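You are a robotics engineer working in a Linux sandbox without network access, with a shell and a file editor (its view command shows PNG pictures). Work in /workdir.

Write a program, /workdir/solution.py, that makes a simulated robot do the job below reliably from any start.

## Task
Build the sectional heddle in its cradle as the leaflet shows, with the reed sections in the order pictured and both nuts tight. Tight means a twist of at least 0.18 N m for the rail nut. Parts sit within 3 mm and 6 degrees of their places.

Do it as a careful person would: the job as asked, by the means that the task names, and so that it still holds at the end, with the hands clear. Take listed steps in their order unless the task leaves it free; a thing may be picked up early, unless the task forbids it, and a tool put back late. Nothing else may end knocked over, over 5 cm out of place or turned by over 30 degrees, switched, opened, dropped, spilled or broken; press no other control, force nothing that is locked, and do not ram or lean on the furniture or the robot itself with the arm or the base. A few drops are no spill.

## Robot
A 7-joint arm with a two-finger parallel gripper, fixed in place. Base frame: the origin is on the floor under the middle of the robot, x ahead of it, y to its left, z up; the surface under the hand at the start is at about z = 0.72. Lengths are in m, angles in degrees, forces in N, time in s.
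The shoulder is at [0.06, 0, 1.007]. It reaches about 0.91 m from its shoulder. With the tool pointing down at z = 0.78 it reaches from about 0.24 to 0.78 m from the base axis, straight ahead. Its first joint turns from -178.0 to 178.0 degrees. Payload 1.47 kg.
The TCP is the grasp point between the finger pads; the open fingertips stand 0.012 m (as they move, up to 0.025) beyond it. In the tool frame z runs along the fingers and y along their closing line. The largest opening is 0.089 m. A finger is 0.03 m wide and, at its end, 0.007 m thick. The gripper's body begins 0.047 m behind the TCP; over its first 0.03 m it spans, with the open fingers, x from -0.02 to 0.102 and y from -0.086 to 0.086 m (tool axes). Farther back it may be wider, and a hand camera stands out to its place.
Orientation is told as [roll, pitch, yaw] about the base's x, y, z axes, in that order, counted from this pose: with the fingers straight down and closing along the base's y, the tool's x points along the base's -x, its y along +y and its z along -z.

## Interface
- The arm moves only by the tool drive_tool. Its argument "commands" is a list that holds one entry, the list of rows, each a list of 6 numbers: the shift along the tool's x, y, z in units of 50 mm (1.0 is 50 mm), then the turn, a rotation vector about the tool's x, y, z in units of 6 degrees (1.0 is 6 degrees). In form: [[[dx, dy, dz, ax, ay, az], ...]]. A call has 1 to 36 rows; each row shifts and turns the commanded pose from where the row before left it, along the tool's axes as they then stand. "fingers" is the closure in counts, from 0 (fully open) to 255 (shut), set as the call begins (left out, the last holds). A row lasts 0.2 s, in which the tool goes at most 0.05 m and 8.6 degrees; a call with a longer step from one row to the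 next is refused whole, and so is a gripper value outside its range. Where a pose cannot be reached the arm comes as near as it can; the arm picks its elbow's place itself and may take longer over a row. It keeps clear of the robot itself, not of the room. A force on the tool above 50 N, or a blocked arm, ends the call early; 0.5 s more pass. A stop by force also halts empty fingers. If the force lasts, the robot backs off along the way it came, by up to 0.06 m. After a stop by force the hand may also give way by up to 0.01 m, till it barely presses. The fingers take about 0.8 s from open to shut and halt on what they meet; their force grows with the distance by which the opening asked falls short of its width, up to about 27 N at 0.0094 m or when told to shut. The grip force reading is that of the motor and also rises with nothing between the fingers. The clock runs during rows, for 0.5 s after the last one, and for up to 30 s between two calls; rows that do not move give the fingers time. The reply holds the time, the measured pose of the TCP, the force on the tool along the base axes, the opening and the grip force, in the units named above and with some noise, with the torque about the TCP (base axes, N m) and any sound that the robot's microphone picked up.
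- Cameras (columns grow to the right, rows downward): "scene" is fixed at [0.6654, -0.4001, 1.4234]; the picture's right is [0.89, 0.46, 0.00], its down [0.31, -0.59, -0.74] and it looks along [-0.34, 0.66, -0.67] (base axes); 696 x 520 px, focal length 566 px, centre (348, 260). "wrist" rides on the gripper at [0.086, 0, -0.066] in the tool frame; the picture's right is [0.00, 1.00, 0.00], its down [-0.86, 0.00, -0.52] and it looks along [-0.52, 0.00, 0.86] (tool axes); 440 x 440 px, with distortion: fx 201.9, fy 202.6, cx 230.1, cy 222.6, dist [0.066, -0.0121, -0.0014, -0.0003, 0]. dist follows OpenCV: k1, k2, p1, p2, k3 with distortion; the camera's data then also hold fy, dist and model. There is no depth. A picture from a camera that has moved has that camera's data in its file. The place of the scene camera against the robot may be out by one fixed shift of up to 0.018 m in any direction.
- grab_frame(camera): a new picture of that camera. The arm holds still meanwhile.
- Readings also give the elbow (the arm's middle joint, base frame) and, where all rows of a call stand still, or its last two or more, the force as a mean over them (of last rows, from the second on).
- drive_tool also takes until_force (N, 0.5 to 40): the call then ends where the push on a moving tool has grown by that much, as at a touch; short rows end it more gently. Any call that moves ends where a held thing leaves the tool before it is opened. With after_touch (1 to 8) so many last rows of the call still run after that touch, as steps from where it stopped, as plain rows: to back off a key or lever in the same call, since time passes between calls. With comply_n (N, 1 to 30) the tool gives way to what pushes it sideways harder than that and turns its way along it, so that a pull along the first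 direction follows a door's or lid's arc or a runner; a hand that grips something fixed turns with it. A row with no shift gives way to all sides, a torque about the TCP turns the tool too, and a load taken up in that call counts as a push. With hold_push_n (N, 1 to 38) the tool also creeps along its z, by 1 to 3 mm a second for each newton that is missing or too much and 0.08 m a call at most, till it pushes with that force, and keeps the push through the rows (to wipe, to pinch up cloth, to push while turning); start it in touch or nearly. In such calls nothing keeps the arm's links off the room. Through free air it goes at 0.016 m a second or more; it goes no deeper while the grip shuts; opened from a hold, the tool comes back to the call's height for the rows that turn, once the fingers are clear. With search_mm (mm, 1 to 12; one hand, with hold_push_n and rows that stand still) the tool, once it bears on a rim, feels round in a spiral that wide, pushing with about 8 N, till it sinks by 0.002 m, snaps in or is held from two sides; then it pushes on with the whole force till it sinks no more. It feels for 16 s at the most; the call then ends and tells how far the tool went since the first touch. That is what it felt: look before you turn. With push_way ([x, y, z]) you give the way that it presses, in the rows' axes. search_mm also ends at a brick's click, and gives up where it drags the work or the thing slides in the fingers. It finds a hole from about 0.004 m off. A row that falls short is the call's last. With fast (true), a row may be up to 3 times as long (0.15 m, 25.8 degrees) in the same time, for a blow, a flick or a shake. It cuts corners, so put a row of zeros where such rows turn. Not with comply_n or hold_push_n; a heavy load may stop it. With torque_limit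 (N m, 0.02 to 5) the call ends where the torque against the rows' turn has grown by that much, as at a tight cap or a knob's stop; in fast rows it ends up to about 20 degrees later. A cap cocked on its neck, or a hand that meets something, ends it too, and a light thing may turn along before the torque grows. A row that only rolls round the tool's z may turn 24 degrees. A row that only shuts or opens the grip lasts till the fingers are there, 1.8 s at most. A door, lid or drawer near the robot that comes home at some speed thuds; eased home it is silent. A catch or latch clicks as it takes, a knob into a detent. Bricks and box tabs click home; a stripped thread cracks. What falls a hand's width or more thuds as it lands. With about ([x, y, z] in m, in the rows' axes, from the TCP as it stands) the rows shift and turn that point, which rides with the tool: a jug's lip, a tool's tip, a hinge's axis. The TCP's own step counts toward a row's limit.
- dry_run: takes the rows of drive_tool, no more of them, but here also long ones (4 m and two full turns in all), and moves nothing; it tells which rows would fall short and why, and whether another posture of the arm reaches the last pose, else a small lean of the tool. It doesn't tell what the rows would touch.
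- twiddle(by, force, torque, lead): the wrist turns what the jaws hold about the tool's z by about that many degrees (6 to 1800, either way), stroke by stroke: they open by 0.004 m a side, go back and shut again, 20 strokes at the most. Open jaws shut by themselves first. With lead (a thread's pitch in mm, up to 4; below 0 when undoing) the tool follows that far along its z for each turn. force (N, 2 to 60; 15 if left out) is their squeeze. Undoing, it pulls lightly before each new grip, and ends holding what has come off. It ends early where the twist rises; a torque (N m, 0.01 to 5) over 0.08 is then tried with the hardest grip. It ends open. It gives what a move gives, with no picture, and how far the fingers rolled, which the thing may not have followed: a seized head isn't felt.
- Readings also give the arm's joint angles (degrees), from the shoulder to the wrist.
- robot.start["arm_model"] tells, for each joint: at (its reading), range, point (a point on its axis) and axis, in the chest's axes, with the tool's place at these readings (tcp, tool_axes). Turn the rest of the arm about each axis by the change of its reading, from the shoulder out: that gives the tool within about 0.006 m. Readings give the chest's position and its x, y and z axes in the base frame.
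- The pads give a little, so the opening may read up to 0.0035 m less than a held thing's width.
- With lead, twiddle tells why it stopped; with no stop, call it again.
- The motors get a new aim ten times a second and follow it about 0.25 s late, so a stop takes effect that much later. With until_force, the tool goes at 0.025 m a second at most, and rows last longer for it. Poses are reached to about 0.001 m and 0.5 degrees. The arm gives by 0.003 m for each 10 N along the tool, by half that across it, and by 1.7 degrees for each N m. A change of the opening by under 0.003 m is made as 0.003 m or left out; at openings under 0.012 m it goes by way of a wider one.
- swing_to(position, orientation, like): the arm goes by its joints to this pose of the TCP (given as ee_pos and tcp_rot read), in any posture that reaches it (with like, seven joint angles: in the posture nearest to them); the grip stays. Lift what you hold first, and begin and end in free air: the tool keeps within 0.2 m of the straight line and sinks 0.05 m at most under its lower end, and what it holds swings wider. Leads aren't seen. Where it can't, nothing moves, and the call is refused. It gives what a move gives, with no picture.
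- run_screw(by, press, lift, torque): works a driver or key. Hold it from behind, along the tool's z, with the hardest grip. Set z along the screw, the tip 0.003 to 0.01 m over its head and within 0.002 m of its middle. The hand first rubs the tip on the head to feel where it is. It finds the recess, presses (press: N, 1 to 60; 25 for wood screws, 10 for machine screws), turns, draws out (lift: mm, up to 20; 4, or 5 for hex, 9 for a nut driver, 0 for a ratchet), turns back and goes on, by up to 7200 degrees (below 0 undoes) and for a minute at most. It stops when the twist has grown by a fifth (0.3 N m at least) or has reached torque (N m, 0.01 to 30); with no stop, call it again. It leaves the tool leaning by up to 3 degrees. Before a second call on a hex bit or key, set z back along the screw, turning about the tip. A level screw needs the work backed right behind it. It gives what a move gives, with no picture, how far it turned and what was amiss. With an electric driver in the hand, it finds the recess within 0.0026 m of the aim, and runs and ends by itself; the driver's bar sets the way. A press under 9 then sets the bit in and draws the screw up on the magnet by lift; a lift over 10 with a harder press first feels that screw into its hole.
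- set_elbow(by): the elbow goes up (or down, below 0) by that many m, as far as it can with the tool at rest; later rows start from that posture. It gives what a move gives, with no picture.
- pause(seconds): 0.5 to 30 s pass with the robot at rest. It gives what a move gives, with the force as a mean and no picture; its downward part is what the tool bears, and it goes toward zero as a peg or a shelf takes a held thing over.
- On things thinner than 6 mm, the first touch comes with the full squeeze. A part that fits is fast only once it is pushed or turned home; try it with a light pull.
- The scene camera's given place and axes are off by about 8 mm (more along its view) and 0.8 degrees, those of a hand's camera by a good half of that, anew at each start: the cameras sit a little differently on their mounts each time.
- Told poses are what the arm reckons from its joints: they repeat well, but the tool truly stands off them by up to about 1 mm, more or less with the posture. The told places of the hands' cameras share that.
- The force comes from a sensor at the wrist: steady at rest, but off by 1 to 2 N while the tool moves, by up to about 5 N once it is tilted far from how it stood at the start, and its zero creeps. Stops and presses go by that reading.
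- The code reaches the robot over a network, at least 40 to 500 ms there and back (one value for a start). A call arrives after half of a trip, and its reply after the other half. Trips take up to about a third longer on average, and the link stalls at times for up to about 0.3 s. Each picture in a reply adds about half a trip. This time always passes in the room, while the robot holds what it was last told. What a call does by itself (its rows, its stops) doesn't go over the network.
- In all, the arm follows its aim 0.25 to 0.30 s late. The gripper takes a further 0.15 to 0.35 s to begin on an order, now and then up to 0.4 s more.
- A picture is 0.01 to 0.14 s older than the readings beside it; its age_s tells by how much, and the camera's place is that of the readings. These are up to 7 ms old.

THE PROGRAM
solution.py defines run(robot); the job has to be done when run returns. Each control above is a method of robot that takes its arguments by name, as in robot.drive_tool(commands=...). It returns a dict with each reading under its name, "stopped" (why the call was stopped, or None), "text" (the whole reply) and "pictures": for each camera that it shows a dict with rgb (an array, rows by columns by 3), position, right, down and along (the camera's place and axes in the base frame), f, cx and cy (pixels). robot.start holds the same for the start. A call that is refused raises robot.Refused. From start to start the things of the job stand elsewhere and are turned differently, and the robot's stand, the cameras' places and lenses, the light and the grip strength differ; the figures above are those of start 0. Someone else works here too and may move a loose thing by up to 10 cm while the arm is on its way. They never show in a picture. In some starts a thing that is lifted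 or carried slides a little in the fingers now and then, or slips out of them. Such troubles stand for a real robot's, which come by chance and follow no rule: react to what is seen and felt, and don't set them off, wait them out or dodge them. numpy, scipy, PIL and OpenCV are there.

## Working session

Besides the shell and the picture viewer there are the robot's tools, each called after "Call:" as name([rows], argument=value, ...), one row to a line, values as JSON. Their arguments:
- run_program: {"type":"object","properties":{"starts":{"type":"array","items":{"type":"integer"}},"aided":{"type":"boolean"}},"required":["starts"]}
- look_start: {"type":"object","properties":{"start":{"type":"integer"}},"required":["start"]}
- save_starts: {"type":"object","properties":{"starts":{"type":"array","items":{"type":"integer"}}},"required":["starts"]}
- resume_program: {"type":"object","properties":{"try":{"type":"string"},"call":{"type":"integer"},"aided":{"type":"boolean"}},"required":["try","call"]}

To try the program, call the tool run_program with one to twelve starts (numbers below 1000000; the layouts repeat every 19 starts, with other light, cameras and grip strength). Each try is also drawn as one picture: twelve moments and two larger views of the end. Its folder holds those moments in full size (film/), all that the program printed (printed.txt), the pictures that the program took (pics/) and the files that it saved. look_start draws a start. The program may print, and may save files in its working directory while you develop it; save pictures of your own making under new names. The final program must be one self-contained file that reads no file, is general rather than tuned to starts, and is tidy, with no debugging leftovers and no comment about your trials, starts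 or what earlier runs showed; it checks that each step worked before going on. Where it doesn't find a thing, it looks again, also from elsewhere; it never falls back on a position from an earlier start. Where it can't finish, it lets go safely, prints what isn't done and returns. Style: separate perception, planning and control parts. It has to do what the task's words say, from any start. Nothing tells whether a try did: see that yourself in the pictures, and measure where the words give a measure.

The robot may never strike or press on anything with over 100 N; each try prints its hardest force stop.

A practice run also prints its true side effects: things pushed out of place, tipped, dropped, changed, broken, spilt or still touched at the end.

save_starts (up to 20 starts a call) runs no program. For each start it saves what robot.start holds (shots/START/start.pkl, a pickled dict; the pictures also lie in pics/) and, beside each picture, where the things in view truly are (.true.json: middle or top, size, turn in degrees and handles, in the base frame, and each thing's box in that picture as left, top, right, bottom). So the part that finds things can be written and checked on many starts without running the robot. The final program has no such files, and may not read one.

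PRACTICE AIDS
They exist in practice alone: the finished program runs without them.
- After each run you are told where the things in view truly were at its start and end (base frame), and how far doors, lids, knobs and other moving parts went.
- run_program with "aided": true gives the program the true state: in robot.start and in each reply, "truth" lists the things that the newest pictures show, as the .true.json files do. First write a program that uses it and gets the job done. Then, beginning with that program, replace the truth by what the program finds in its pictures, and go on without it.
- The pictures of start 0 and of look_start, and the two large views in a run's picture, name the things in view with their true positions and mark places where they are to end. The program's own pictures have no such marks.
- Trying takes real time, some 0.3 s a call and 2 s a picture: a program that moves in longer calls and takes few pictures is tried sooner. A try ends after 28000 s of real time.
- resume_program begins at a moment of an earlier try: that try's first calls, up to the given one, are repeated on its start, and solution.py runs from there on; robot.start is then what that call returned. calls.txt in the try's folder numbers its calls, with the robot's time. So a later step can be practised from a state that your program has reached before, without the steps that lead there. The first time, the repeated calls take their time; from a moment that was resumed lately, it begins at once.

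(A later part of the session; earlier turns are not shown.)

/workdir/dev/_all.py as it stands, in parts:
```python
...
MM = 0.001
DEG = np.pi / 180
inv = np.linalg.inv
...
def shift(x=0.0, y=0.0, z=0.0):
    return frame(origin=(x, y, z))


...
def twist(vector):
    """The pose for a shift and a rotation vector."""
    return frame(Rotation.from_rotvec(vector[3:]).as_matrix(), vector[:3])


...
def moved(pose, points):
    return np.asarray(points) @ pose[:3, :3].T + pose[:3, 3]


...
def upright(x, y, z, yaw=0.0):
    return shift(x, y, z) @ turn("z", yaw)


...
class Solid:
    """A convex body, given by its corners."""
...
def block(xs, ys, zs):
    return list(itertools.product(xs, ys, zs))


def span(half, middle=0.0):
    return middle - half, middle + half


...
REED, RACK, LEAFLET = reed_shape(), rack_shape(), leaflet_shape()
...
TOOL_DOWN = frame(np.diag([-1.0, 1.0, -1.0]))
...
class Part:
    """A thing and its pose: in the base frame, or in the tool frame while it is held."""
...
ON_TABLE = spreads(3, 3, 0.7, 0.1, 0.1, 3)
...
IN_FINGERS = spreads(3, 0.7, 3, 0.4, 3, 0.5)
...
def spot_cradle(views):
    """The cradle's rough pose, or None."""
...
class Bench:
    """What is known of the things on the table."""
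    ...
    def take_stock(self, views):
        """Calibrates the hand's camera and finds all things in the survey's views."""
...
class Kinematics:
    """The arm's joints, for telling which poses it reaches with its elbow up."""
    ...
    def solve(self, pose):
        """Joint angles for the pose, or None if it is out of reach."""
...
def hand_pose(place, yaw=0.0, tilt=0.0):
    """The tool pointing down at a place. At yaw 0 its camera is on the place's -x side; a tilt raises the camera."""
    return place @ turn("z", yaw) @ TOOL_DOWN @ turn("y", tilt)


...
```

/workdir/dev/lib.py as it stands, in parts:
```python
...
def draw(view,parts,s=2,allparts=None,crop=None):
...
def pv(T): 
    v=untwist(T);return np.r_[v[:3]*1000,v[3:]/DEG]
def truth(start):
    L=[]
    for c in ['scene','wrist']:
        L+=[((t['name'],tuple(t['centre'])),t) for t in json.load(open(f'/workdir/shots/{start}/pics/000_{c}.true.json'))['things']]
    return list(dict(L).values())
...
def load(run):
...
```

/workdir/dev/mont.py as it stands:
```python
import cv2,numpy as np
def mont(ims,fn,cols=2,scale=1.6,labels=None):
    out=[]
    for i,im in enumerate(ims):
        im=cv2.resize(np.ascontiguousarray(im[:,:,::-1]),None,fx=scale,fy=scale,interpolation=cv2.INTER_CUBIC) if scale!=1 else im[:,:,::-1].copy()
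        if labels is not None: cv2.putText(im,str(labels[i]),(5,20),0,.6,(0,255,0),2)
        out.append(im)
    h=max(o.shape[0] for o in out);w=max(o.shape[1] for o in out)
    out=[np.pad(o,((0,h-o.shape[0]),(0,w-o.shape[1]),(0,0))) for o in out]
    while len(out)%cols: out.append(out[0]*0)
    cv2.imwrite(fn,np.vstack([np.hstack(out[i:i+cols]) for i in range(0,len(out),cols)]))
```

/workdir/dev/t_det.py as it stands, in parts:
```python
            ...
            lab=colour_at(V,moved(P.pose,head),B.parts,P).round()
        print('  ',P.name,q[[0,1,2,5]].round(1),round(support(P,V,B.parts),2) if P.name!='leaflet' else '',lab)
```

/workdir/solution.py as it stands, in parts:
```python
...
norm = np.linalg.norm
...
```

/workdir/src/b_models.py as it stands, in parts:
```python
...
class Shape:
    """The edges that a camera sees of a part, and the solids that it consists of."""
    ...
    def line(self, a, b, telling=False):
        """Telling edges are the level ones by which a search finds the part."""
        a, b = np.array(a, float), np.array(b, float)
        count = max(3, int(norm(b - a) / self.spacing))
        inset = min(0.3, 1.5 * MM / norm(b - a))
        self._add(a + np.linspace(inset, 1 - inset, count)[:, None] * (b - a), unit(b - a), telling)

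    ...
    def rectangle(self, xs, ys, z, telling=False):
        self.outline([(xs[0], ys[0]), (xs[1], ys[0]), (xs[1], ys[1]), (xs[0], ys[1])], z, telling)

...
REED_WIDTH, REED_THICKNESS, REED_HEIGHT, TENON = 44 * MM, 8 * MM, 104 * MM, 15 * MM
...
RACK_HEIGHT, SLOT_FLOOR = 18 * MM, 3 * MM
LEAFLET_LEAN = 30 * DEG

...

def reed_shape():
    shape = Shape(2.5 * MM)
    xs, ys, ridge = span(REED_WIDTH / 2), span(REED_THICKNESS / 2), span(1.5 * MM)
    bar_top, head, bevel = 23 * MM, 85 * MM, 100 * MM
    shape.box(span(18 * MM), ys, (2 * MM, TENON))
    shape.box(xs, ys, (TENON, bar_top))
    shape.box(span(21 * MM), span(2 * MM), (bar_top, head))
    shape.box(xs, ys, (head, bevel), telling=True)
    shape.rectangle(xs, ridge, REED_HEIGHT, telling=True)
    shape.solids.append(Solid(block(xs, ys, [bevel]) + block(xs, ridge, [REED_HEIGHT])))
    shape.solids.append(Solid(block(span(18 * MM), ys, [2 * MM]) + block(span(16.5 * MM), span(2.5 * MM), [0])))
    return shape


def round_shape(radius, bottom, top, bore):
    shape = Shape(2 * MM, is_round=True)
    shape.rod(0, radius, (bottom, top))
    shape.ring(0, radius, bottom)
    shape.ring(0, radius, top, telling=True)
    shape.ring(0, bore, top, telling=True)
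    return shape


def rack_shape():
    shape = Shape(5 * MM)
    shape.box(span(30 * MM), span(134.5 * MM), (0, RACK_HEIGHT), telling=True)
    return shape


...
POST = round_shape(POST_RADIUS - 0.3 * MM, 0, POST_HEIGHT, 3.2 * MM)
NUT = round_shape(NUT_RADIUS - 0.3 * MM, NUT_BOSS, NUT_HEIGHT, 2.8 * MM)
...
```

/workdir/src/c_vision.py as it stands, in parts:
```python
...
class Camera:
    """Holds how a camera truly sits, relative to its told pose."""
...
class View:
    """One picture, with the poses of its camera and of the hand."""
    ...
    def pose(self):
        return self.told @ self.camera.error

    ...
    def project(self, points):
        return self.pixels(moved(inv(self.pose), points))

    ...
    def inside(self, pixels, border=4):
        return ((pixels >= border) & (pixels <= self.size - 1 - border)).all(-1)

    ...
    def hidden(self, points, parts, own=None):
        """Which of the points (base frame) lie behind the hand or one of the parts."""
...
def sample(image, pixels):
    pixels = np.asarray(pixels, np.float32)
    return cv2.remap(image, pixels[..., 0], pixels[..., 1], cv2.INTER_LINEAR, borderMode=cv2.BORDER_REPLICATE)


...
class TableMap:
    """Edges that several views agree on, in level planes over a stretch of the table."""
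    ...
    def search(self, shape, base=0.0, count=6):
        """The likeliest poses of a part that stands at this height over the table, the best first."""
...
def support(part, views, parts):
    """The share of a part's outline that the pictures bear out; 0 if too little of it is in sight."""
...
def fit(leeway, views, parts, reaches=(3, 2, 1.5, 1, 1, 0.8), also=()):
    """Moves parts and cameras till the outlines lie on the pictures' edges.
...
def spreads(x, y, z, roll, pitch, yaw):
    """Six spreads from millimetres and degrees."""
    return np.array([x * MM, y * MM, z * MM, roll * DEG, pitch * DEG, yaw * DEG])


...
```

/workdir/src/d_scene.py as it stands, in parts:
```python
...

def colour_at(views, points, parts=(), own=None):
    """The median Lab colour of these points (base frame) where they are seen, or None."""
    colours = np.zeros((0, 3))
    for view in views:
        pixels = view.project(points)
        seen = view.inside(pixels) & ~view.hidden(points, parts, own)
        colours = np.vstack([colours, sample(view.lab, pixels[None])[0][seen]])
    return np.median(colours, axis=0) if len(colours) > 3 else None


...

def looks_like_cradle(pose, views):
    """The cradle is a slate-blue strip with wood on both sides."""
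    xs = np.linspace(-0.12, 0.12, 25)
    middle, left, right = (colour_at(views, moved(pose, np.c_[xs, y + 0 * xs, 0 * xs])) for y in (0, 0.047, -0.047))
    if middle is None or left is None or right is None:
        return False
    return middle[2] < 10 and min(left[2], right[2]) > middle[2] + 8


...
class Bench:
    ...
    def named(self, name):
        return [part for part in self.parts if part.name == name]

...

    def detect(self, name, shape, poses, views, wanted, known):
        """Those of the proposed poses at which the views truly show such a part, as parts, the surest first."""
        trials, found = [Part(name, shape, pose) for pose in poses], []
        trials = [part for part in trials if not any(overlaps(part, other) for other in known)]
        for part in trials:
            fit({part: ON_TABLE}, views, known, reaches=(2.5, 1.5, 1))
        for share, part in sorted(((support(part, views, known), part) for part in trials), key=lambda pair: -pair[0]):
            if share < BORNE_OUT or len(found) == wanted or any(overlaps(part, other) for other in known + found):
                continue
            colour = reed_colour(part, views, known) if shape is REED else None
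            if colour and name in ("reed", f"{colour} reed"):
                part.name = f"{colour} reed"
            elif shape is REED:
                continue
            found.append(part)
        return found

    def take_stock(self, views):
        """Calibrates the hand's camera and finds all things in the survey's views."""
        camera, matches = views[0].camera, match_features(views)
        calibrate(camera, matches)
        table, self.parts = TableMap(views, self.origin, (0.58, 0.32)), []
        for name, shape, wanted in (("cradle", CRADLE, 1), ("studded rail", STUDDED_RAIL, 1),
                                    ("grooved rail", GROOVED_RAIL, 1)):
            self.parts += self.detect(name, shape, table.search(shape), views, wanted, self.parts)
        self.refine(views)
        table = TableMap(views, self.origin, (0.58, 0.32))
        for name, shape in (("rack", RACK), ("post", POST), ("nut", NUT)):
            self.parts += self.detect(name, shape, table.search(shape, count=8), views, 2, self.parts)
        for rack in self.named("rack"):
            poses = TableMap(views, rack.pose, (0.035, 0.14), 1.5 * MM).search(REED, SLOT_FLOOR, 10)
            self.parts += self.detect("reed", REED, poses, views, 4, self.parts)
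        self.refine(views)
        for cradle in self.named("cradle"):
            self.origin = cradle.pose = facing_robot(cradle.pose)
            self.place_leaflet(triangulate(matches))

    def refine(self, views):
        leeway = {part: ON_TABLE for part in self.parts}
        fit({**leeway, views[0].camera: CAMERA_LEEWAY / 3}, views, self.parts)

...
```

```bash
cd /workdir; cat > dev/t_reed.py <<'EOF'
from lib import *
for run in sys.argv[1:]:
    arm,L,V=load(run);st=int(run.split('start')[1])
    V=[v for v in V.values() if v.camera.on_hand][:10]
    rough=spot_cradle([View(L[0][2]['pictures']['scene'],arm.room_camera,.088,arm.pose)])
    B=Bench(rough);B.take_stock(V);print(run)
    known=[p for p in B.parts if p.shape not in (REED,RACK)]
    table=TableMap(V,B.origin,(.58,.32))
    for k,p in enumerate(table.search(REED,3*MM,40)):
        P=Part('r',REED,p);fit({P:ON_TABLE},V,known,reaches=(2.5,1.5,1));q=pv(inv(B.origin)@P.pose);s=support(P,V,known)
        if s>.33 or abs(abs(q[0])-265)<8: print('  ',k,q[[0,1,2,5]].round(1),round(s,2))
    ims=[draw(v,[p for p in B.parts if p.shape in (REED,RACK)],2,B.parts) for v in V]
mont([ims[i] for i in (0,3,4,5,8,9)],'v/a.png',3,.75)
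EOF
python3 dev/t_reed.py 007_start18 007_start3 007_start12
```

```text
007_start18
   0 [265.4 -58.1   2.7  -1.6] 0.48
   1 [ 265.9 -134.3    2.5   -0.6] 0.52
   2 [264.3  14.8   3.   -0.2] 0.56
   3 [-264.3  -59.2    2.    -0.4] 0.52
   4 [-265.2   15.3    2.2   -0.1] 0.6
   5 [265.5  86.2   3.5   0.2] 0.29
   6 [-264.4   89.9    2.9    0.1] 0.57
   10 [-262.6 -134.     3.3  175.6] 0.38
   12 [-269.6 -229.3    2.8  121.1] 0.17
   30 [-124.6  138.2    3.   167. ] 0.41
007_start3
   0 [ 265.3 -134.3    2.4   -0.9] 0.63
   1 [264.3 -58.5   3.3   1.3] 0.48
   2 [264.4  14.8   2.4   0.1] 0.62
   3 [-265.5   14.7    2.     0.1] 0.71
   4 [-265.6  -60.     1.7   -0.2] 0.53
   6 [-264.9 -134.5    2.    -0.5] 0.55
   8 [-271.7 -256.     2.9  121.5] 0.2
   10 [-263.5   88.     3.3   -0.1] 0.43
   14 [268.   86.3   3.1   6.5] 0.28
   20 [ 260.6 -119.6    3.    19. ] 0.2
007_start12
   0 [ 264.  -134.4    2.5    0.9] 0.57
   1 [264.3  14.6   3.    0.1] 0.63
   2 [264.6 -60.    2.4   0.2] 0.66
   3 [-265.3   15.2    1.9   -0.2] 0.57
   4 [264.4  89.7   2.6   0. ] 0.56
   5 [-265.7  -60.3    1.8   -0.6] 0.46
   6 [-265.  -134.5    1.9   -0.7] 0.53
   7 [-265.2   89.9    2.1   -0.1] 0.57
   25 [-266.3 -110.1    3.2   39.4] 0.11
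```

View /workdir/v/a.png

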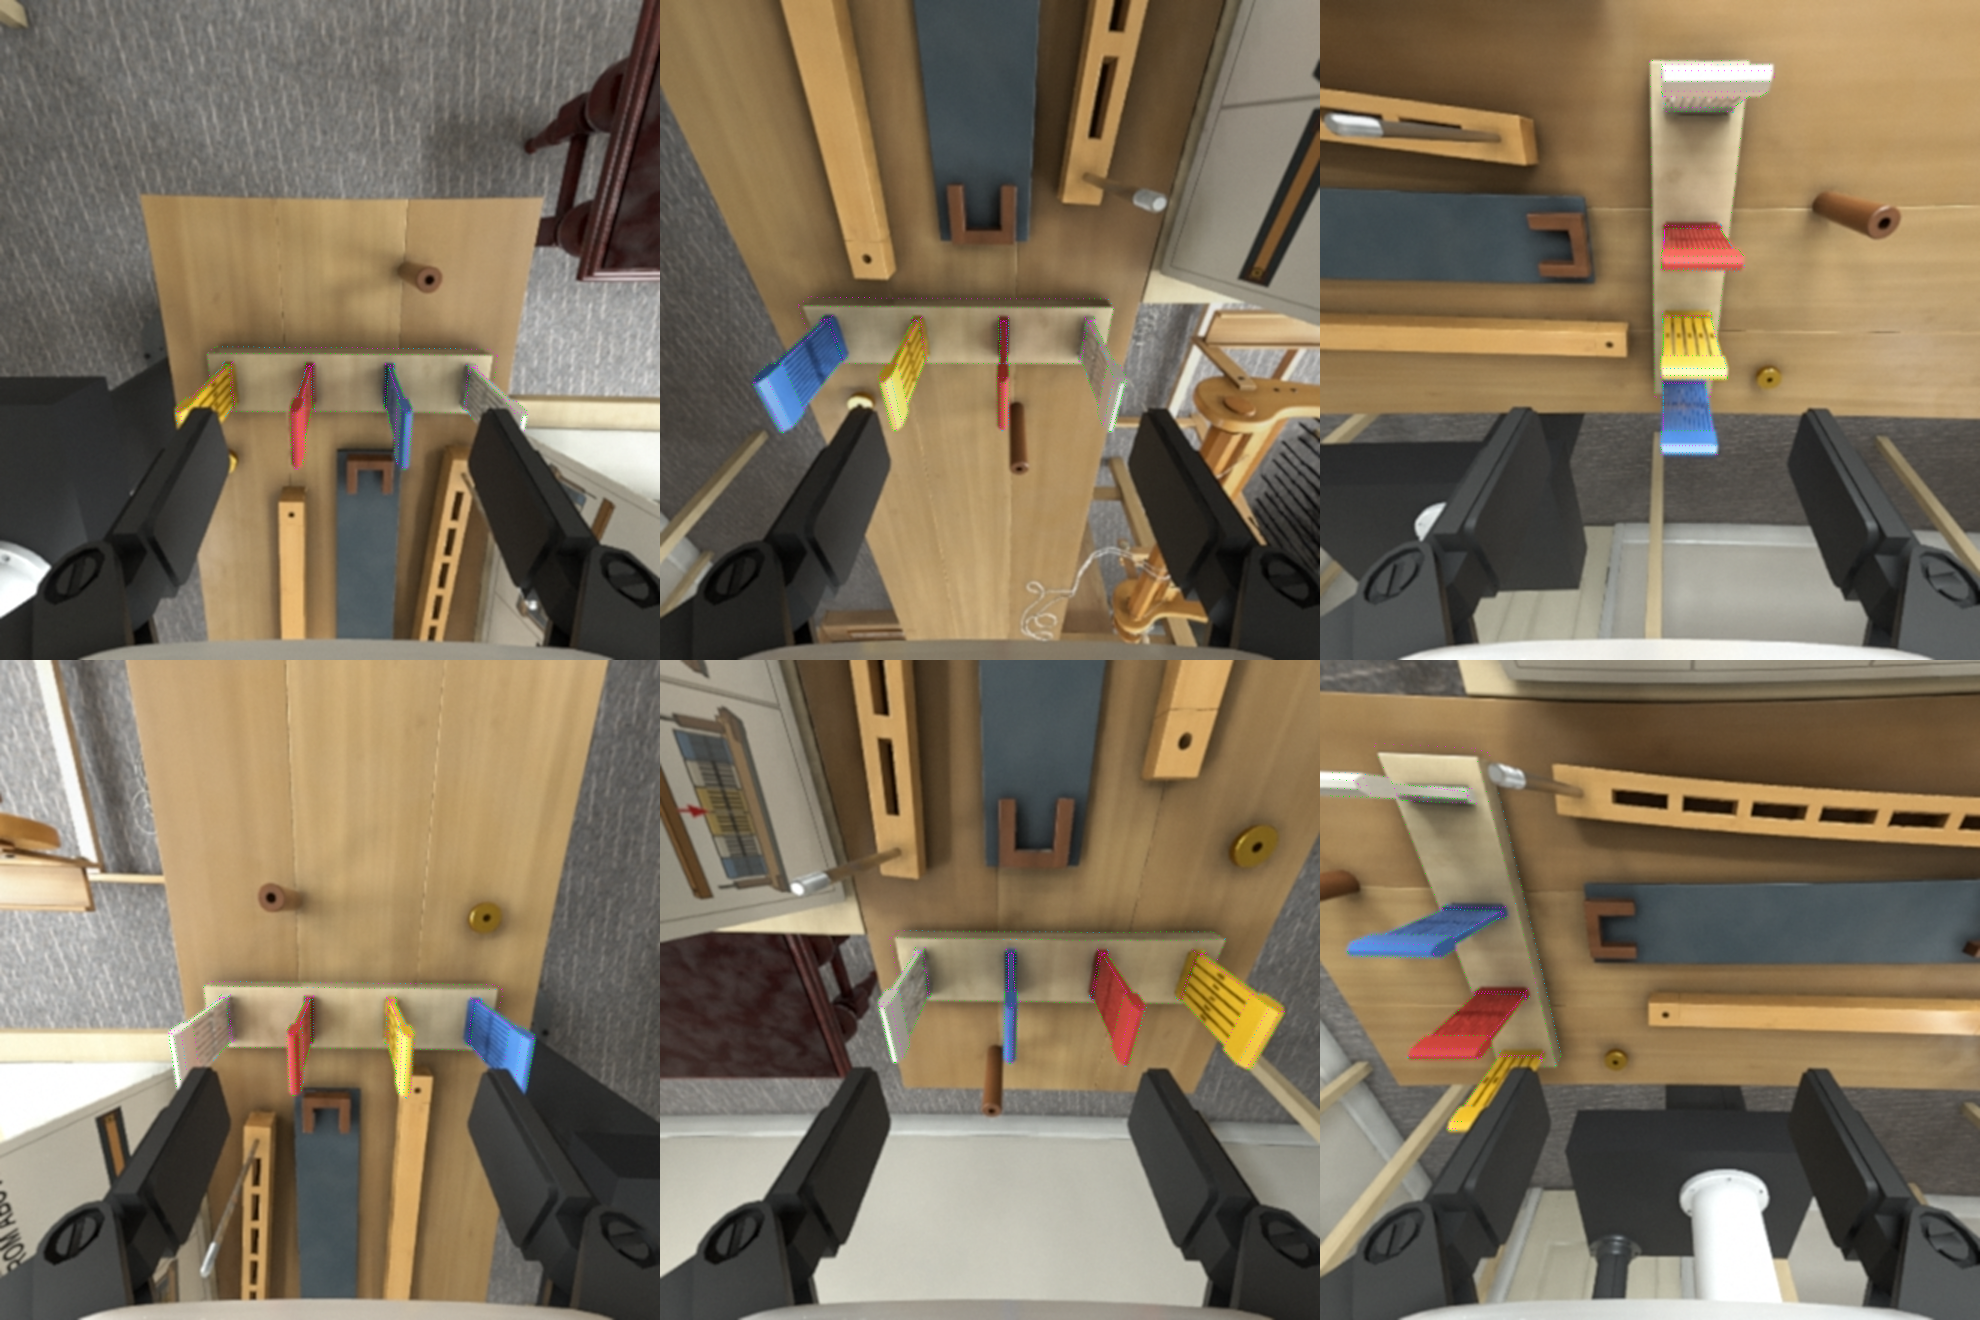

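```bash
cd /workdir; cat > dev/t_hand.py <<'EOF'
from lib import *
L=pickle.load(open('runs/006_start0/log.pkl','rb'))
cam=Camera(True);cam.error=twist(spreads(2.7,-1.41,10.89,-.13,.21,.33))
cam.error=twist(spreads(2.7,-1.41,10.89,-.13,.21,.33))
print([(i,n) for i,(n,r) in enumerate(L)])
C=upright(.417,.304,.72,-45*DEG)
ims=[]
for i in (8,11):
    r=L[i][1]; 
    if 'wrist' not in r['pictures']: continue
    v=View(r['pictures']['wrist'],cam,r['last']['finger_gap'])
    P=Part('reed',REED,inv(shift(z=.836-.723)@TOOL_DOWN));P.held=True
    p0=P.pose.copy()
    s=fit({P:IN_FINGERS},[v],[]);print(pv(inv(p0)@P.pose),s[P]/spreads(1,1,1,1,1,1),support(P,[v],[]))
    ims+= [cv2.resize(v.rgb,None,fx=5,fy=5,interpolation=cv2.INTER_CUBIC)[750:1750,950:1350],draw(v,[P],5,crop=(190,150,270,350))]
r=L[9][1]['pictures']['scene']['rgb'];ims.append(cv2.resize(r[:,100:600],None,fx=1.5,fy=1.5))
mont(ims[:4],'v/a.png',4,1);mont(ims[4:],'v/b.png',1,1)
EOF
python3 dev/t_hand.py
```

```text
[(0, 'g_side'), (1, 'g_side_shut'), (2, 'g_front_shut'), (3, 'g_front_half'), (4, 'g_front_open'), (5, 'pre'), (6, 'grip'), (7, 'lift'), (8, 'lift'), (9, 'reed_face'), (10, 'w'), (11, 'reed_edge'), (12, 'back'), (13, 'back'), (14, 'pre'), (15, 'grip'), (16, 'lift'), (17, 'rail_under'), (18, 'rail_under'), (19, 'rail_under'), (20, 'back'), (21, 'pre'), (22, 'grip'), (23, 'lift'), (24, 'post_under'), (25, 'pre'), (26, 'grip'), (27, 'lift'), (28, 'nut_under')]
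[ 0.65  0.62 -0.46  0.33 -0.14 -0.53] [0.62 0.14 0.39 0.09 0.35 0.21] 0.5878458421585911Traceback (most recent call last):
  File "/workdir/dev/t_hand.py", line 17, in <module>
    mont(ims[:4],'v/a.png',4,1);mont(ims[4:],'v/b.png',1,1)
                                ~~~~^^^^^^^^^^^^^^^^^^^^^^^
  File "/workdir/dev/mont.py", line 8, in mont
    h=max(o.shape[0] for o in out);w=max(o.shape[1] for o in out)
ValueError: max() iterable argument is empty
```

View /workdir/v/a.png

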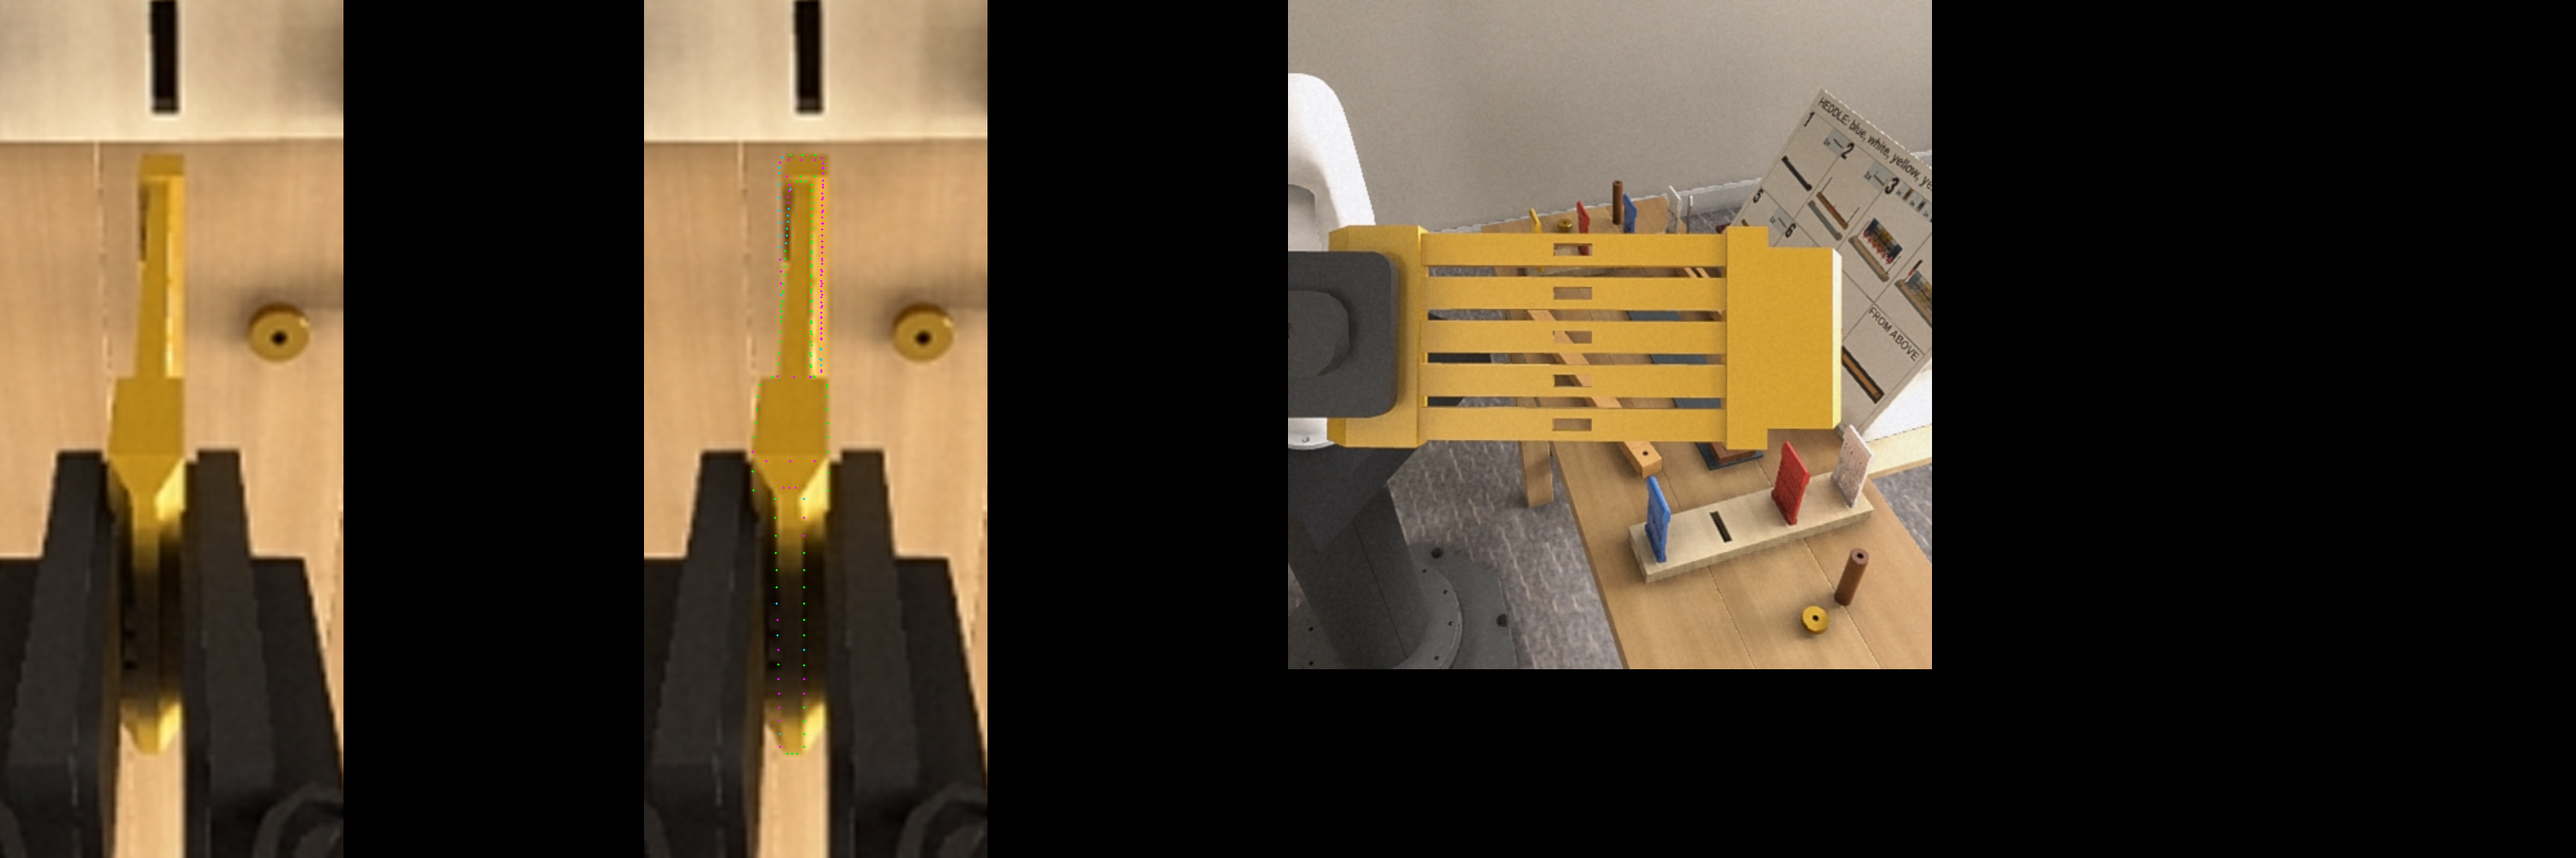

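View /workdir/v/b.png

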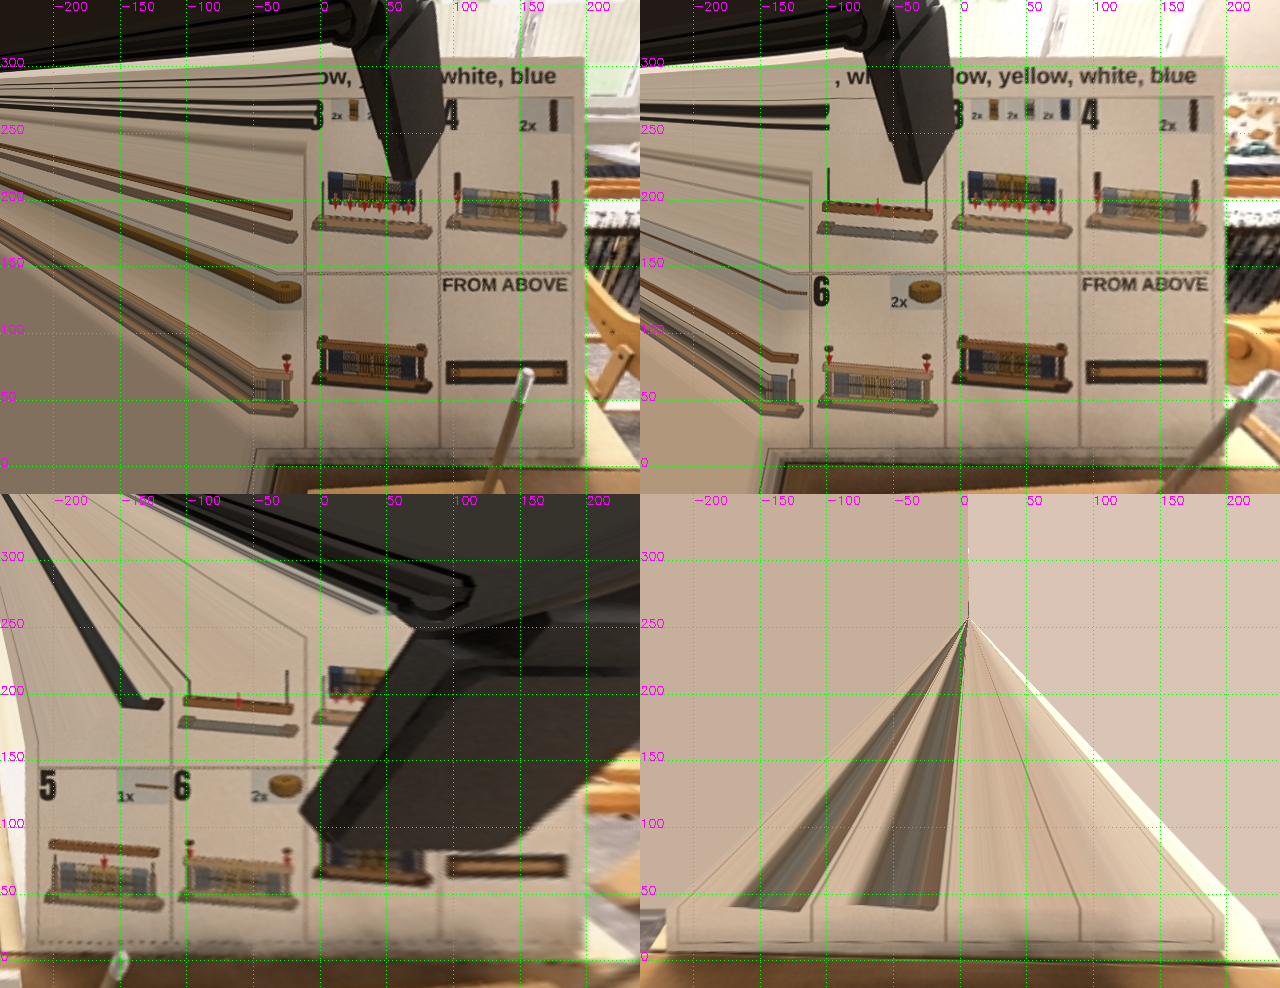

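```bash
cd /workdir; python3 - <<'EOF'
s=open('src/b_models.py').read()
a=s.index('def reed_shape');b=s.index('def round_shape')
s=s[:a]+'''def reed_shape():
    shape = Shape(2.5 * MM)
    xs, ys, ridge, tenon = span(REED_WIDTH / 2), span(REED_THICKNESS / 2), span(1.5 * MM), span(18 * MM)
    bar_top, head, bevel, chamfer = np.array([23, 85, 100, 2]) * MM
    for side, end in itertools.product((0, 1), (-1, 1)):
        shape.line((tenon[side], 4 * MM * end, chamfer), (tenon[side], 4 * MM * end, TENON))
        shape.line((xs[side], 4 * MM * end, TENON), (xs[side], 4 * MM * end, bar_top))
        shape.line((21 * MM * end, ys[side] / 2, bar_top), (21 * MM * end, ys[side] / 2, head))
        shape.line((xs[side], 4 * MM * end, head), (xs[side], 4 * MM * end, bevel))
        shape.line((xs[side], 2.2 * MM * end, head), (xs[side], 4 * MM * end, head))
    for side in (0, 1):
        shape.line((xs[side], ys[0], TENON), (xs[side], ys[1], TENON))
        shape.line((xs[0], ys[side], head), (xs[1], ys[side], head))
    shape.rectangle(xs, ys, bar_top)
    shape.rectangle(xs, ys, bevel, telling=True)
    shape.rectangle(xs, ridge, REED_HEIGHT, telling=True)
    shape.solids = [Solid(block(tenon, ys, (chamfer, TENON)) + block(span(16.5 * MM), span(2.5 * MM), [0])),
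                    Solid(block(xs, ys, (TENON, bar_top))),
                    Solid(block(span(21 * MM), span(2 * MM), (bar_top, head))),
                    Solid(block(xs, ys, (head, bevel)) + block(xs, ridge, [REED_HEIGHT]))]
    return shape


'''+s[b:]
s=s.replace("count = max(3, int(norm(b - a) / self.spacing))\n        inset = min(0.3, 1.5 * MM / norm(b - a))","count = max(4, int(norm(b - a) / self.spacing))\n        inset = min(0.25, 1.5 * MM / norm(b - a))")
s=s.replace("span(134.5 * MM)","span(137.3 * MM)")
s=s.replace("LEAFLET_LEAN = 30","SLOT_YS = (np.arange(4) - 1.5) * 75 * MM\nLEAFLET_LEAN = 30")
open('src/b_models.py','w').write(s)

s=open('src/d_scene.py').read()
a=s.index('        for name, shape in (("rack"');b=s.index('        self.refine(views)\n        for cradle')
s=s[:a]+'''        self.parts += self.detect("reed", REED, table.search(REED, SLOT_FLOOR, 20), views, 8, self.parts)
        for name, shape in (("rack", RACK), ("post", POST), ("nut", NUT)):
            self.parts += self.detect(name, shape, table.search(shape, count=16), views, 2, self.parts)
        self.refine(views)
        self.parts += self.detect("reed", REED, self.slots(), views, 8, self.parts)
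'''+s[b:]
s=s.replace('''    def detect(self''','''    def slots(self):
        return [rack.pose @ shift(0, y, SLOT_FLOOR) for rack in self.named("rack") for y in SLOT_YS]

    def detect(self''')
s=s.replace('''def colour_at(views, points, parts=(), own=None):
    """The median Lab colour of these points (base frame) where they are seen, or None."""''','''def colour_at(views, points, parts=(), own=None):
    """The Lab colour of these points (base frame) where they are seen and least washed out, or None."""''')
s=s.replace("return np.median(colours, axis=0) if len(colours) > 3 else None","return np.median(colours[colours[:, 0] <= np.median(colours[:, 0])], axis=0) if len(colours) > 3 else None")
open('src/d_scene.py','w').write(s)
EOF
python3 dev/t_det.py 007_start18 007_start1 007_start3 007_start12 | grep -v 'nut\|post\|rail\|cradle'
```

```text
007_start18 [ 7.49  0.47 -1.44  0.68 -0.19  0.2 ] 12.130334854125977
   white reed [-264.4   89.6    2.6    0. ] 0.66 [59.  3. 12.]
   red reed [265.4  15.1   1.9   0.2] 0.62 [51. 44. 37.]
   white reed [265.  -59.7   3.2   0.4] 0.65 [88. -1. 28.]
   blue reed [-265.    14.9    1.8   -0.1] 0.59 [ 38.   4. -12.]
   red reed [-264.4  -60.     2.7   -0.1] 0.56 [48. 54. 40.]
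   blue reed [ 265.  -134.7    3.4    1.3] 0.59 [ 68.   1. -31.]
   rack [-264.9  -27.2   -0.6    0. ] 0.68 
   rack [265.2 -29.8  -0.5  -0. ] 0.59 
   leaflet [-0.  85.3  0.   0. ]  
007_start1 [ 2.29  5.   -7.28  0.22 -0.06 -0.15] 12.626338720321655
   white reed [-264.7   89.8    2.2   -0.1] 0.75 [62.  2.  7.]
   blue reed [-265.4   14.8    1.3   -0.6] 0.65 [ 42.   4. -17.]
   white reed [264.8  89.6   2.8   0. ] 0.66 [64.  5. 14.]
   red reed [264.9  14.9   1.6   0.2] 0.63 [38. 33. 26.]
   yellow reed [264.7 -59.9   2.9   0.3] 0.59 [69.  7. 63.]
   blue reed [ 265.1 -135.7    1.5    1.2] 0.57 [ 42.   5. -35.]
   red reed [-264.7  -59.7    2.3   -0.9] 0.5 [46. 47. 32.]
   rack [ 264.8   -6.    -1.  -180. ] 0.69 
   rack [-265.3  -27.1   -1.3  180. ] 0.66 
   leaflet [  0.  143.9   0.   -0. ]  
007_start3 [-2.36  0.63 -2.49 -0.02  0.37  0.19] 11.463073968887329
   white reed [-265.    14.8    1.6   -0. ] 0.7 [ 40.   5. -10.]
   blue reed [ 265.3 -135.1    1.7    0.3] 0.65 [ 74.  -2. -34.]
   red reed [265.4  14.9   1.5   0.1] 0.64 [60. 40. 35.]
   white reed [265.1 -59.5   1.7   2.1] 0.64 [90. -1. 23.]
   yellow reed [-264.7 -134.6    2.4   -0.4] 0.55 [70.  8. 66.]
   red reed [-264.6  -59.9    2.2   -0.4] 0.52 [45. 49. 33.]
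   rack [265.3 -27.3  -1.5 180. ] 0.71 
   leaflet [ -0.  143.5  -0.    0. ]  
007_start12 [-0.72 -2.73  1.03  0.11 -0.37 -0.18] 11.7540762424469
   yellow reed [264.7 -59.9   2.2   0.3] 0.66 [86. -6. 53.]
   white reed [-264.5   89.7    2.5   -0.1] 0.65 [61. -0.  7.]
   white reed [264.5  89.7   2.7  -0. ] 0.63 [65.  6. 15.]
   red reed [265.2  14.8   1.9  -0.2] 0.64 [50. 33. 29.]
   blue reed [ 264.5 -134.8    2.5    0.7] 0.57 [ 58.   3. -39.]
   blue reed [-264.8   15.1    1.9   -0.3] 0.54 [ 49.   4. -35.]
   red reed [-264.7  -59.9    2.4   -0.7] 0.52 [47. 48. 32.]
   yellow reed [-265.3 -135.     1.5   -0.8] 0.48 [77.  3. 72.]
   rack [-265.   -27.1   -1.    -0. ] 0.69 
   rack [264.9 -27.4  -0.7 180. ] 0.68 
   leaflet [  0.  143.9   0.    0. ]  
```

```bash
cd /workdir; sed -i 's/span(137.3 \* MM)/span(132.5 * MM)/' src/b_models.py; python3 - <<'EOF'
s=open('src/d_scene.py').read()
a=s.index('def colour_at');b=s.index('def looks_like_cradle')
s=s[:a]+'''def colours_at(views, points, parts=(), own=None):
    """The Lab colours of these points (base frame) in all views that show them."""
    colours = [np.zeros((0, 3))]
    for view in views:
        pixels = view.project(points)
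        colours.append(sample(view.lab, pixels[None])[0][view.inside(pixels) & ~view.hidden(points, parts, own)])
    return np.vstack(colours)


def reed_colour(reed, views, parts):
    """Goes by the most vivid samples of head and foot, as glare and shade both wash colours out."""
    xs, ys = np.linspace(-16, 16, 7) * MM, span(REED_THICKNESS / 2)
    spots = block(xs, ys, np.array([19.5, 90, 95]) * MM) + block(span(REED_WIDTH / 2), [0], np.array([89, 92, 95]) * MM)
    colours = colours_at(views, moved(reed.pose, spots + block(xs, [0], [REED_HEIGHT])), [reed, *parts], reed)[:, 1:]
    if len(colours) < 6:
        return None
    vividness = norm(colours - (3, 10), axis=1)
    red, yellow = np.median(colours[vividness >= np.quantile(vividness, 0.6)], axis=0)
    reed.lab = red, yellow  # DEV
    if yellow < -6:
        return "blue"
    if np.hypot(red, yellow) < 33:
        return "white"
    return "red" if red > 0.6 * yellow else "yellow"


'''+s[b:]
s=s.replace('''    middle, left, right = (colour_at(views, moved(pose, np.c_[xs, y + 0 * xs, 0 * xs])) for y in (0, 0.047, -0.047))
    if middle is None or left is None or right is None:
        return False
    return middle[2] < 10 and min(left[2], right[2]) > middle[2] + 8
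''','''    strips = [colours_at(views, moved(pose, np.c_[xs, y + 0 * xs, 0 * xs]))[:, 2] for y in (0, 0.047, -0.047)]
    if min(map(len, strips)) < 4:
        return False
    middle, left, right = map(np.median, strips)
    return middle < 10 and min(left, right) > middle + 8
''')
open('src/d_scene.py','w').write(s)
s=open('dev/t_det.py').read()
a=s.index("            head =");b=s.index("        print('  ',P.name")
s=s[:a]+"            lab=np.round(P.lab)\n"+s[b:]
open('dev/t_det.py','w').write(s)
EOF
python3 dev/t_det.py 007_start18 007_start1 007_start3 007_start12 | grep -v 'nut\|post\|rail\|cradle'
```

```text
007_start18 [ 7.5   0.46 -1.45  0.68 -0.19  0.2 ] 12.254491806030273
   white reed [-264.4   89.6    2.6    0. ] 0.65 [ 3. 15.]
   red reed [265.4  15.1   1.9   0.2] 0.62 [46. 36.]
   yellow reed [265.  -59.7   3.2   0.4] 0.65 [ 5. 46.]
   blue reed [-265.    14.9    1.8   -0.1] 0.58 [  3. -27.]
   red reed [-264.4  -60.     2.7   -0.2] 0.56 [55. 40.]
   blue reed [ 265.  -134.7    3.4    1.3] 0.59 [  1. -32.]
   rack [-264.9  -22.3   -0.6   -0. ] 0.89 
   rack [265.2 -22.3  -0.5  -0. ] 0.77 
   red reed [264.9  89.8   2.8   0.2] 0.65 [18. 28.]
   yellow reed [-264.6 -134.8    2.8   -0.9] 0.48 [ 8. 59.]
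   leaflet [ 0.  85.3  0.  -0. ]  
007_start1 [ 2.3   5.01 -7.28  0.23 -0.06 -0.15] 11.8981454372406
   white reed [-264.7   89.8    2.2   -0.1] 0.75 [-0.  6.]
   blue reed [-265.4   14.8    1.3   -0.6] 0.65 [  5. -35.]
   white reed [264.8  89.6   2.8   0. ] 0.66 [ 6. 15.]
   red reed [264.9  14.9   1.6   0.2] 0.63 [43. 29.]
   yellow reed [264.7 -59.9   3.    0.3] 0.59 [ 7. 67.]
   blue reed [ 265.1 -135.7    1.5    1.2] 0.57 [  5. -35.]
   red reed [-264.7  -59.7    2.3   -0.9] 0.5 [49. 33.]
   rack [ 264.8  -22.1   -1.  -180. ] 0.83 
   rack [-265.3  -22.3   -1.3  180. ] 0.8 
   yellow reed [-265.2 -134.7    1.6  179.4] 0.55 [ 8. 67.]
   leaflet [ -0.  143.9   0.    0. ]  
007_start3 [-2.27  0.69 -2.57 -0.01  0.35  0.19] 12.141459226608276
   blue reed [-265.    14.8    1.4   -0. ] 0.7 [  4. -30.]
   blue reed [ 265.3 -135.1    1.6    0.3] 0.64 [ -0. -34.]
   red reed [265.4  14.9   1.5   0. ] 0.64 [42. 35.]
   yellow reed [265.  -59.6   1.6   2.2] 0.64 [ 5. 41.]
   yellow reed [-264.8 -134.7    2.3   -0.3] 0.57 [ 6. 67.]
   red reed [-264.4  -60.     1.9   -0.4] 0.53 [50. 34.]
   rack [265.3 -22.3  -1.5 180. ] 0.83 
   rack [-265.   -22.4   -1.    -0.1] 0.75 
   white reed [-264.5   89.8    2.1   -0. ] 0.71 [2. 5.]
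   white reed [ 265.2   89.8    1.7 -179.9] 0.72 [13. 20.]
   leaflet [  0.  143.5  -0.   -0. ]  
007_start12 [-0.73 -2.73  1.03  0.12 -0.36 -0.18] 12.760027885437012
   yellow reed [264.7 -59.9   2.2   0.3] 0.67 [-10.  59.]
   white reed [-264.5   89.7    2.5   -0.1] 0.65 [-1.  6.]
   white reed [264.5  89.7   2.7  -0. ] 0.64 [ 6. 15.]
   red reed [265.2  14.8   2.   -0.2] 0.64 [49. 32.]
   blue reed [ 264.4 -134.8    2.6    0.7] 0.57 [  4. -45.]
   blue reed [-264.8   15.1    1.8   -0.3] 0.54 [  4. -36.]
   red reed [-264.7  -59.9    2.4   -0.7] 0.51 [48. 32.]
   yellow reed [-265.3 -135.     1.5   -0.8] 0.49 [ 3. 66.]
   rack [-265.   -22.2   -1.1   -0. ] 0.82 
   rack [264.9 -22.5  -0.7 180. ] 0.78 
   leaflet [  0.  143.9   0.    0. ]  
```

```bash
cd /workdir; python3 - <<'EOF'
s=open('src/d_scene.py').read()
a=s.index('    colours = colours_at(views, moved(reed.pose');b=s.index('def looks_like_cradle')
s=s[:a]+'''    colours = colours_at(views, moved(reed.pose, spots + block(xs, [0], [REED_HEIGHT])), [reed, *parts], reed)
    if len(colours) < 6:
        return None
    vividness = norm(colours[:, 1:] - (3, 10), axis=1)
    reed.lab = np.median(colours[vividness >= np.quantile(vividness, 0.6)], axis=0)  # DEV
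    light, red, yellow = np.median(colours[vividness >= np.quantile(vividness, 0.6)], axis=0)
    if yellow < -8:
        return "blue"
    if yellow - red > 23:
        return "yellow"
    return "red" if red > 0.42 * light else "white"


'''+s[b:]
open('src/d_scene.py','w').write(s)
EOF
cat > dev/t_reach.py <<'EOF'
from lib import *
for i in range(19):
    d=pickle.load(open(f'shots/{i}/start.pkl','rb'));K=Kinematics(d)
    T=truth(i);ps=[t['centre'][:2] for t in T if t['name']=='end post'];yaw=[t['yaw'] for t in T if 'reed' in t['name']][0]
    C=upright(*np.mean(ps,0),.72,yaw*DEG)@shift(0,-.0295)
    if i==0: print(K.limits.T/DEG)
    out=[]
    for u,v,z,t in [(.08,.06,.24,50),(-.08,.06,.24,50),(.08,.08,.26,60)]:
        j=K.solve(hand_pose(C@shift(u,v,z),-90*DEG,t*DEG));out.append(None if j is None else (j/DEG).round().astype(int).tolist())
    print(i,out)
EOF
python3 dev/t_reach.py
```

```text
[[-175. -116. -175.   -3. -175.  -95. -175.]
 [ 175.  118.  175.  181.  175.  178.  175.]]
0 [[38, -1, 0, 133, 100, 6, -105], [42, -1, 0, 129, -124, -3, 122], [35, -1, 0, 128, 130, 12, -136]]
1 [[57, 15, 0, 122, 56, -11, -48], [60, 17, 0, 111, -79, 12, 89], [51, 17, 0, 127, 13, -25, -9]]
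2 [[47, -2, 0, 132, -109, 1, 110], [71, 5, 0, 126, -84, 20, 101], [51, -1, 0, 128, -142, 9, 145]]
3 [[-3, -13, 0, 141, -133, -3, 131], [24, -9, 0, 141, -88, 18, 104], [14, -9, 0, 161, 22, -33, -12]]
4 [[45, -1, 0, 131, 113, 0, -113], [48, -2, 0, 132, -106, 3, 108], [40, -1, 0, 127, 147, 7, -150]]
5 [[56, 6, 0, 137, 34, -15, -26], [62, 9, 0, 121, -86, 13, 97], [52, 10, 0, 138, 13, -28, -8]]
6 [[-3, -13, 0, 141, -132, -4, 130], [24, -9, 0, 141, -88, 18, 104], [14, -9, 0, 161, 22, -33, -12]]
7 [[38, -1, 0, 133, 100, 6, -105], [42, -1, 0, 129, -124, -3, 122], [35, 0, 0, 128, 130, 12, -136]]
8 [[-17, -12, 0, 144, 93, 13, -104], [0, -16, 0, 163, 0, -16, 0], [-19, -11, 0, 141, 117, 18, -128]]
9 [[56, 6, 0, 137, 34, -15, -26], [61, 9, 0, 121, -86, 13, 97], [52, 10, 0, 138, 13, -28, -8]]
10 [[39, 5, 0, 139, -19, -15, 14], [55, 8, 0, 123, -91, 7, 98], [41, 10, 0, 139, -7, -28, 4]]
11 [[47, -2, 0, 132, -108, 1, 110], [71, 5, 0, 126, -84, 20, 101], [51, -1, 0, 128, -142, 9, 145]]
12 [[-7, -14, 0, 145, 102, 6, -107], [-3, -13, 0, 142, -126, -2, 124], [-11, -13, 0, 142, 130, 13, -136]]
13 [[39, 5, 0, 139, -19, -15, 14], [55, 8, 0, 123, -91, 7, 98], [41, 10, 0, 138, -7, -28, 4]]
14 [[45, -1, 0, 131, 113, 0, -113], [48, -2, 0, 132, -106, 3, 108], [40, -1, 0, 128, 147, 7, -150]]
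15 [[39, 13, 0, 127, -26, -12, 21], [54, 16, 0, 114, -83, 7, 89], [42, 17, 0, 128, -7, -25, 5]]
16 [[28, 20, 0, 105, -116, -15, 106], [47, 15, 0, 115, -87, 2, 88], [32, 18, 0, 125, -27, -25, 18]]
17 [[39, 5, 0, 139, -18, -15, 14], [55, 8, 0, 123, -92, 7, 98], [41, 9, 0, 139, -7, -28, 4]]
18 [[47, -2, 0, 132, -108, 1, 110], [71, 5, 0, 126, -84, 20, 101], [51, -1, 0, 128, -142, 9, 145]]
```

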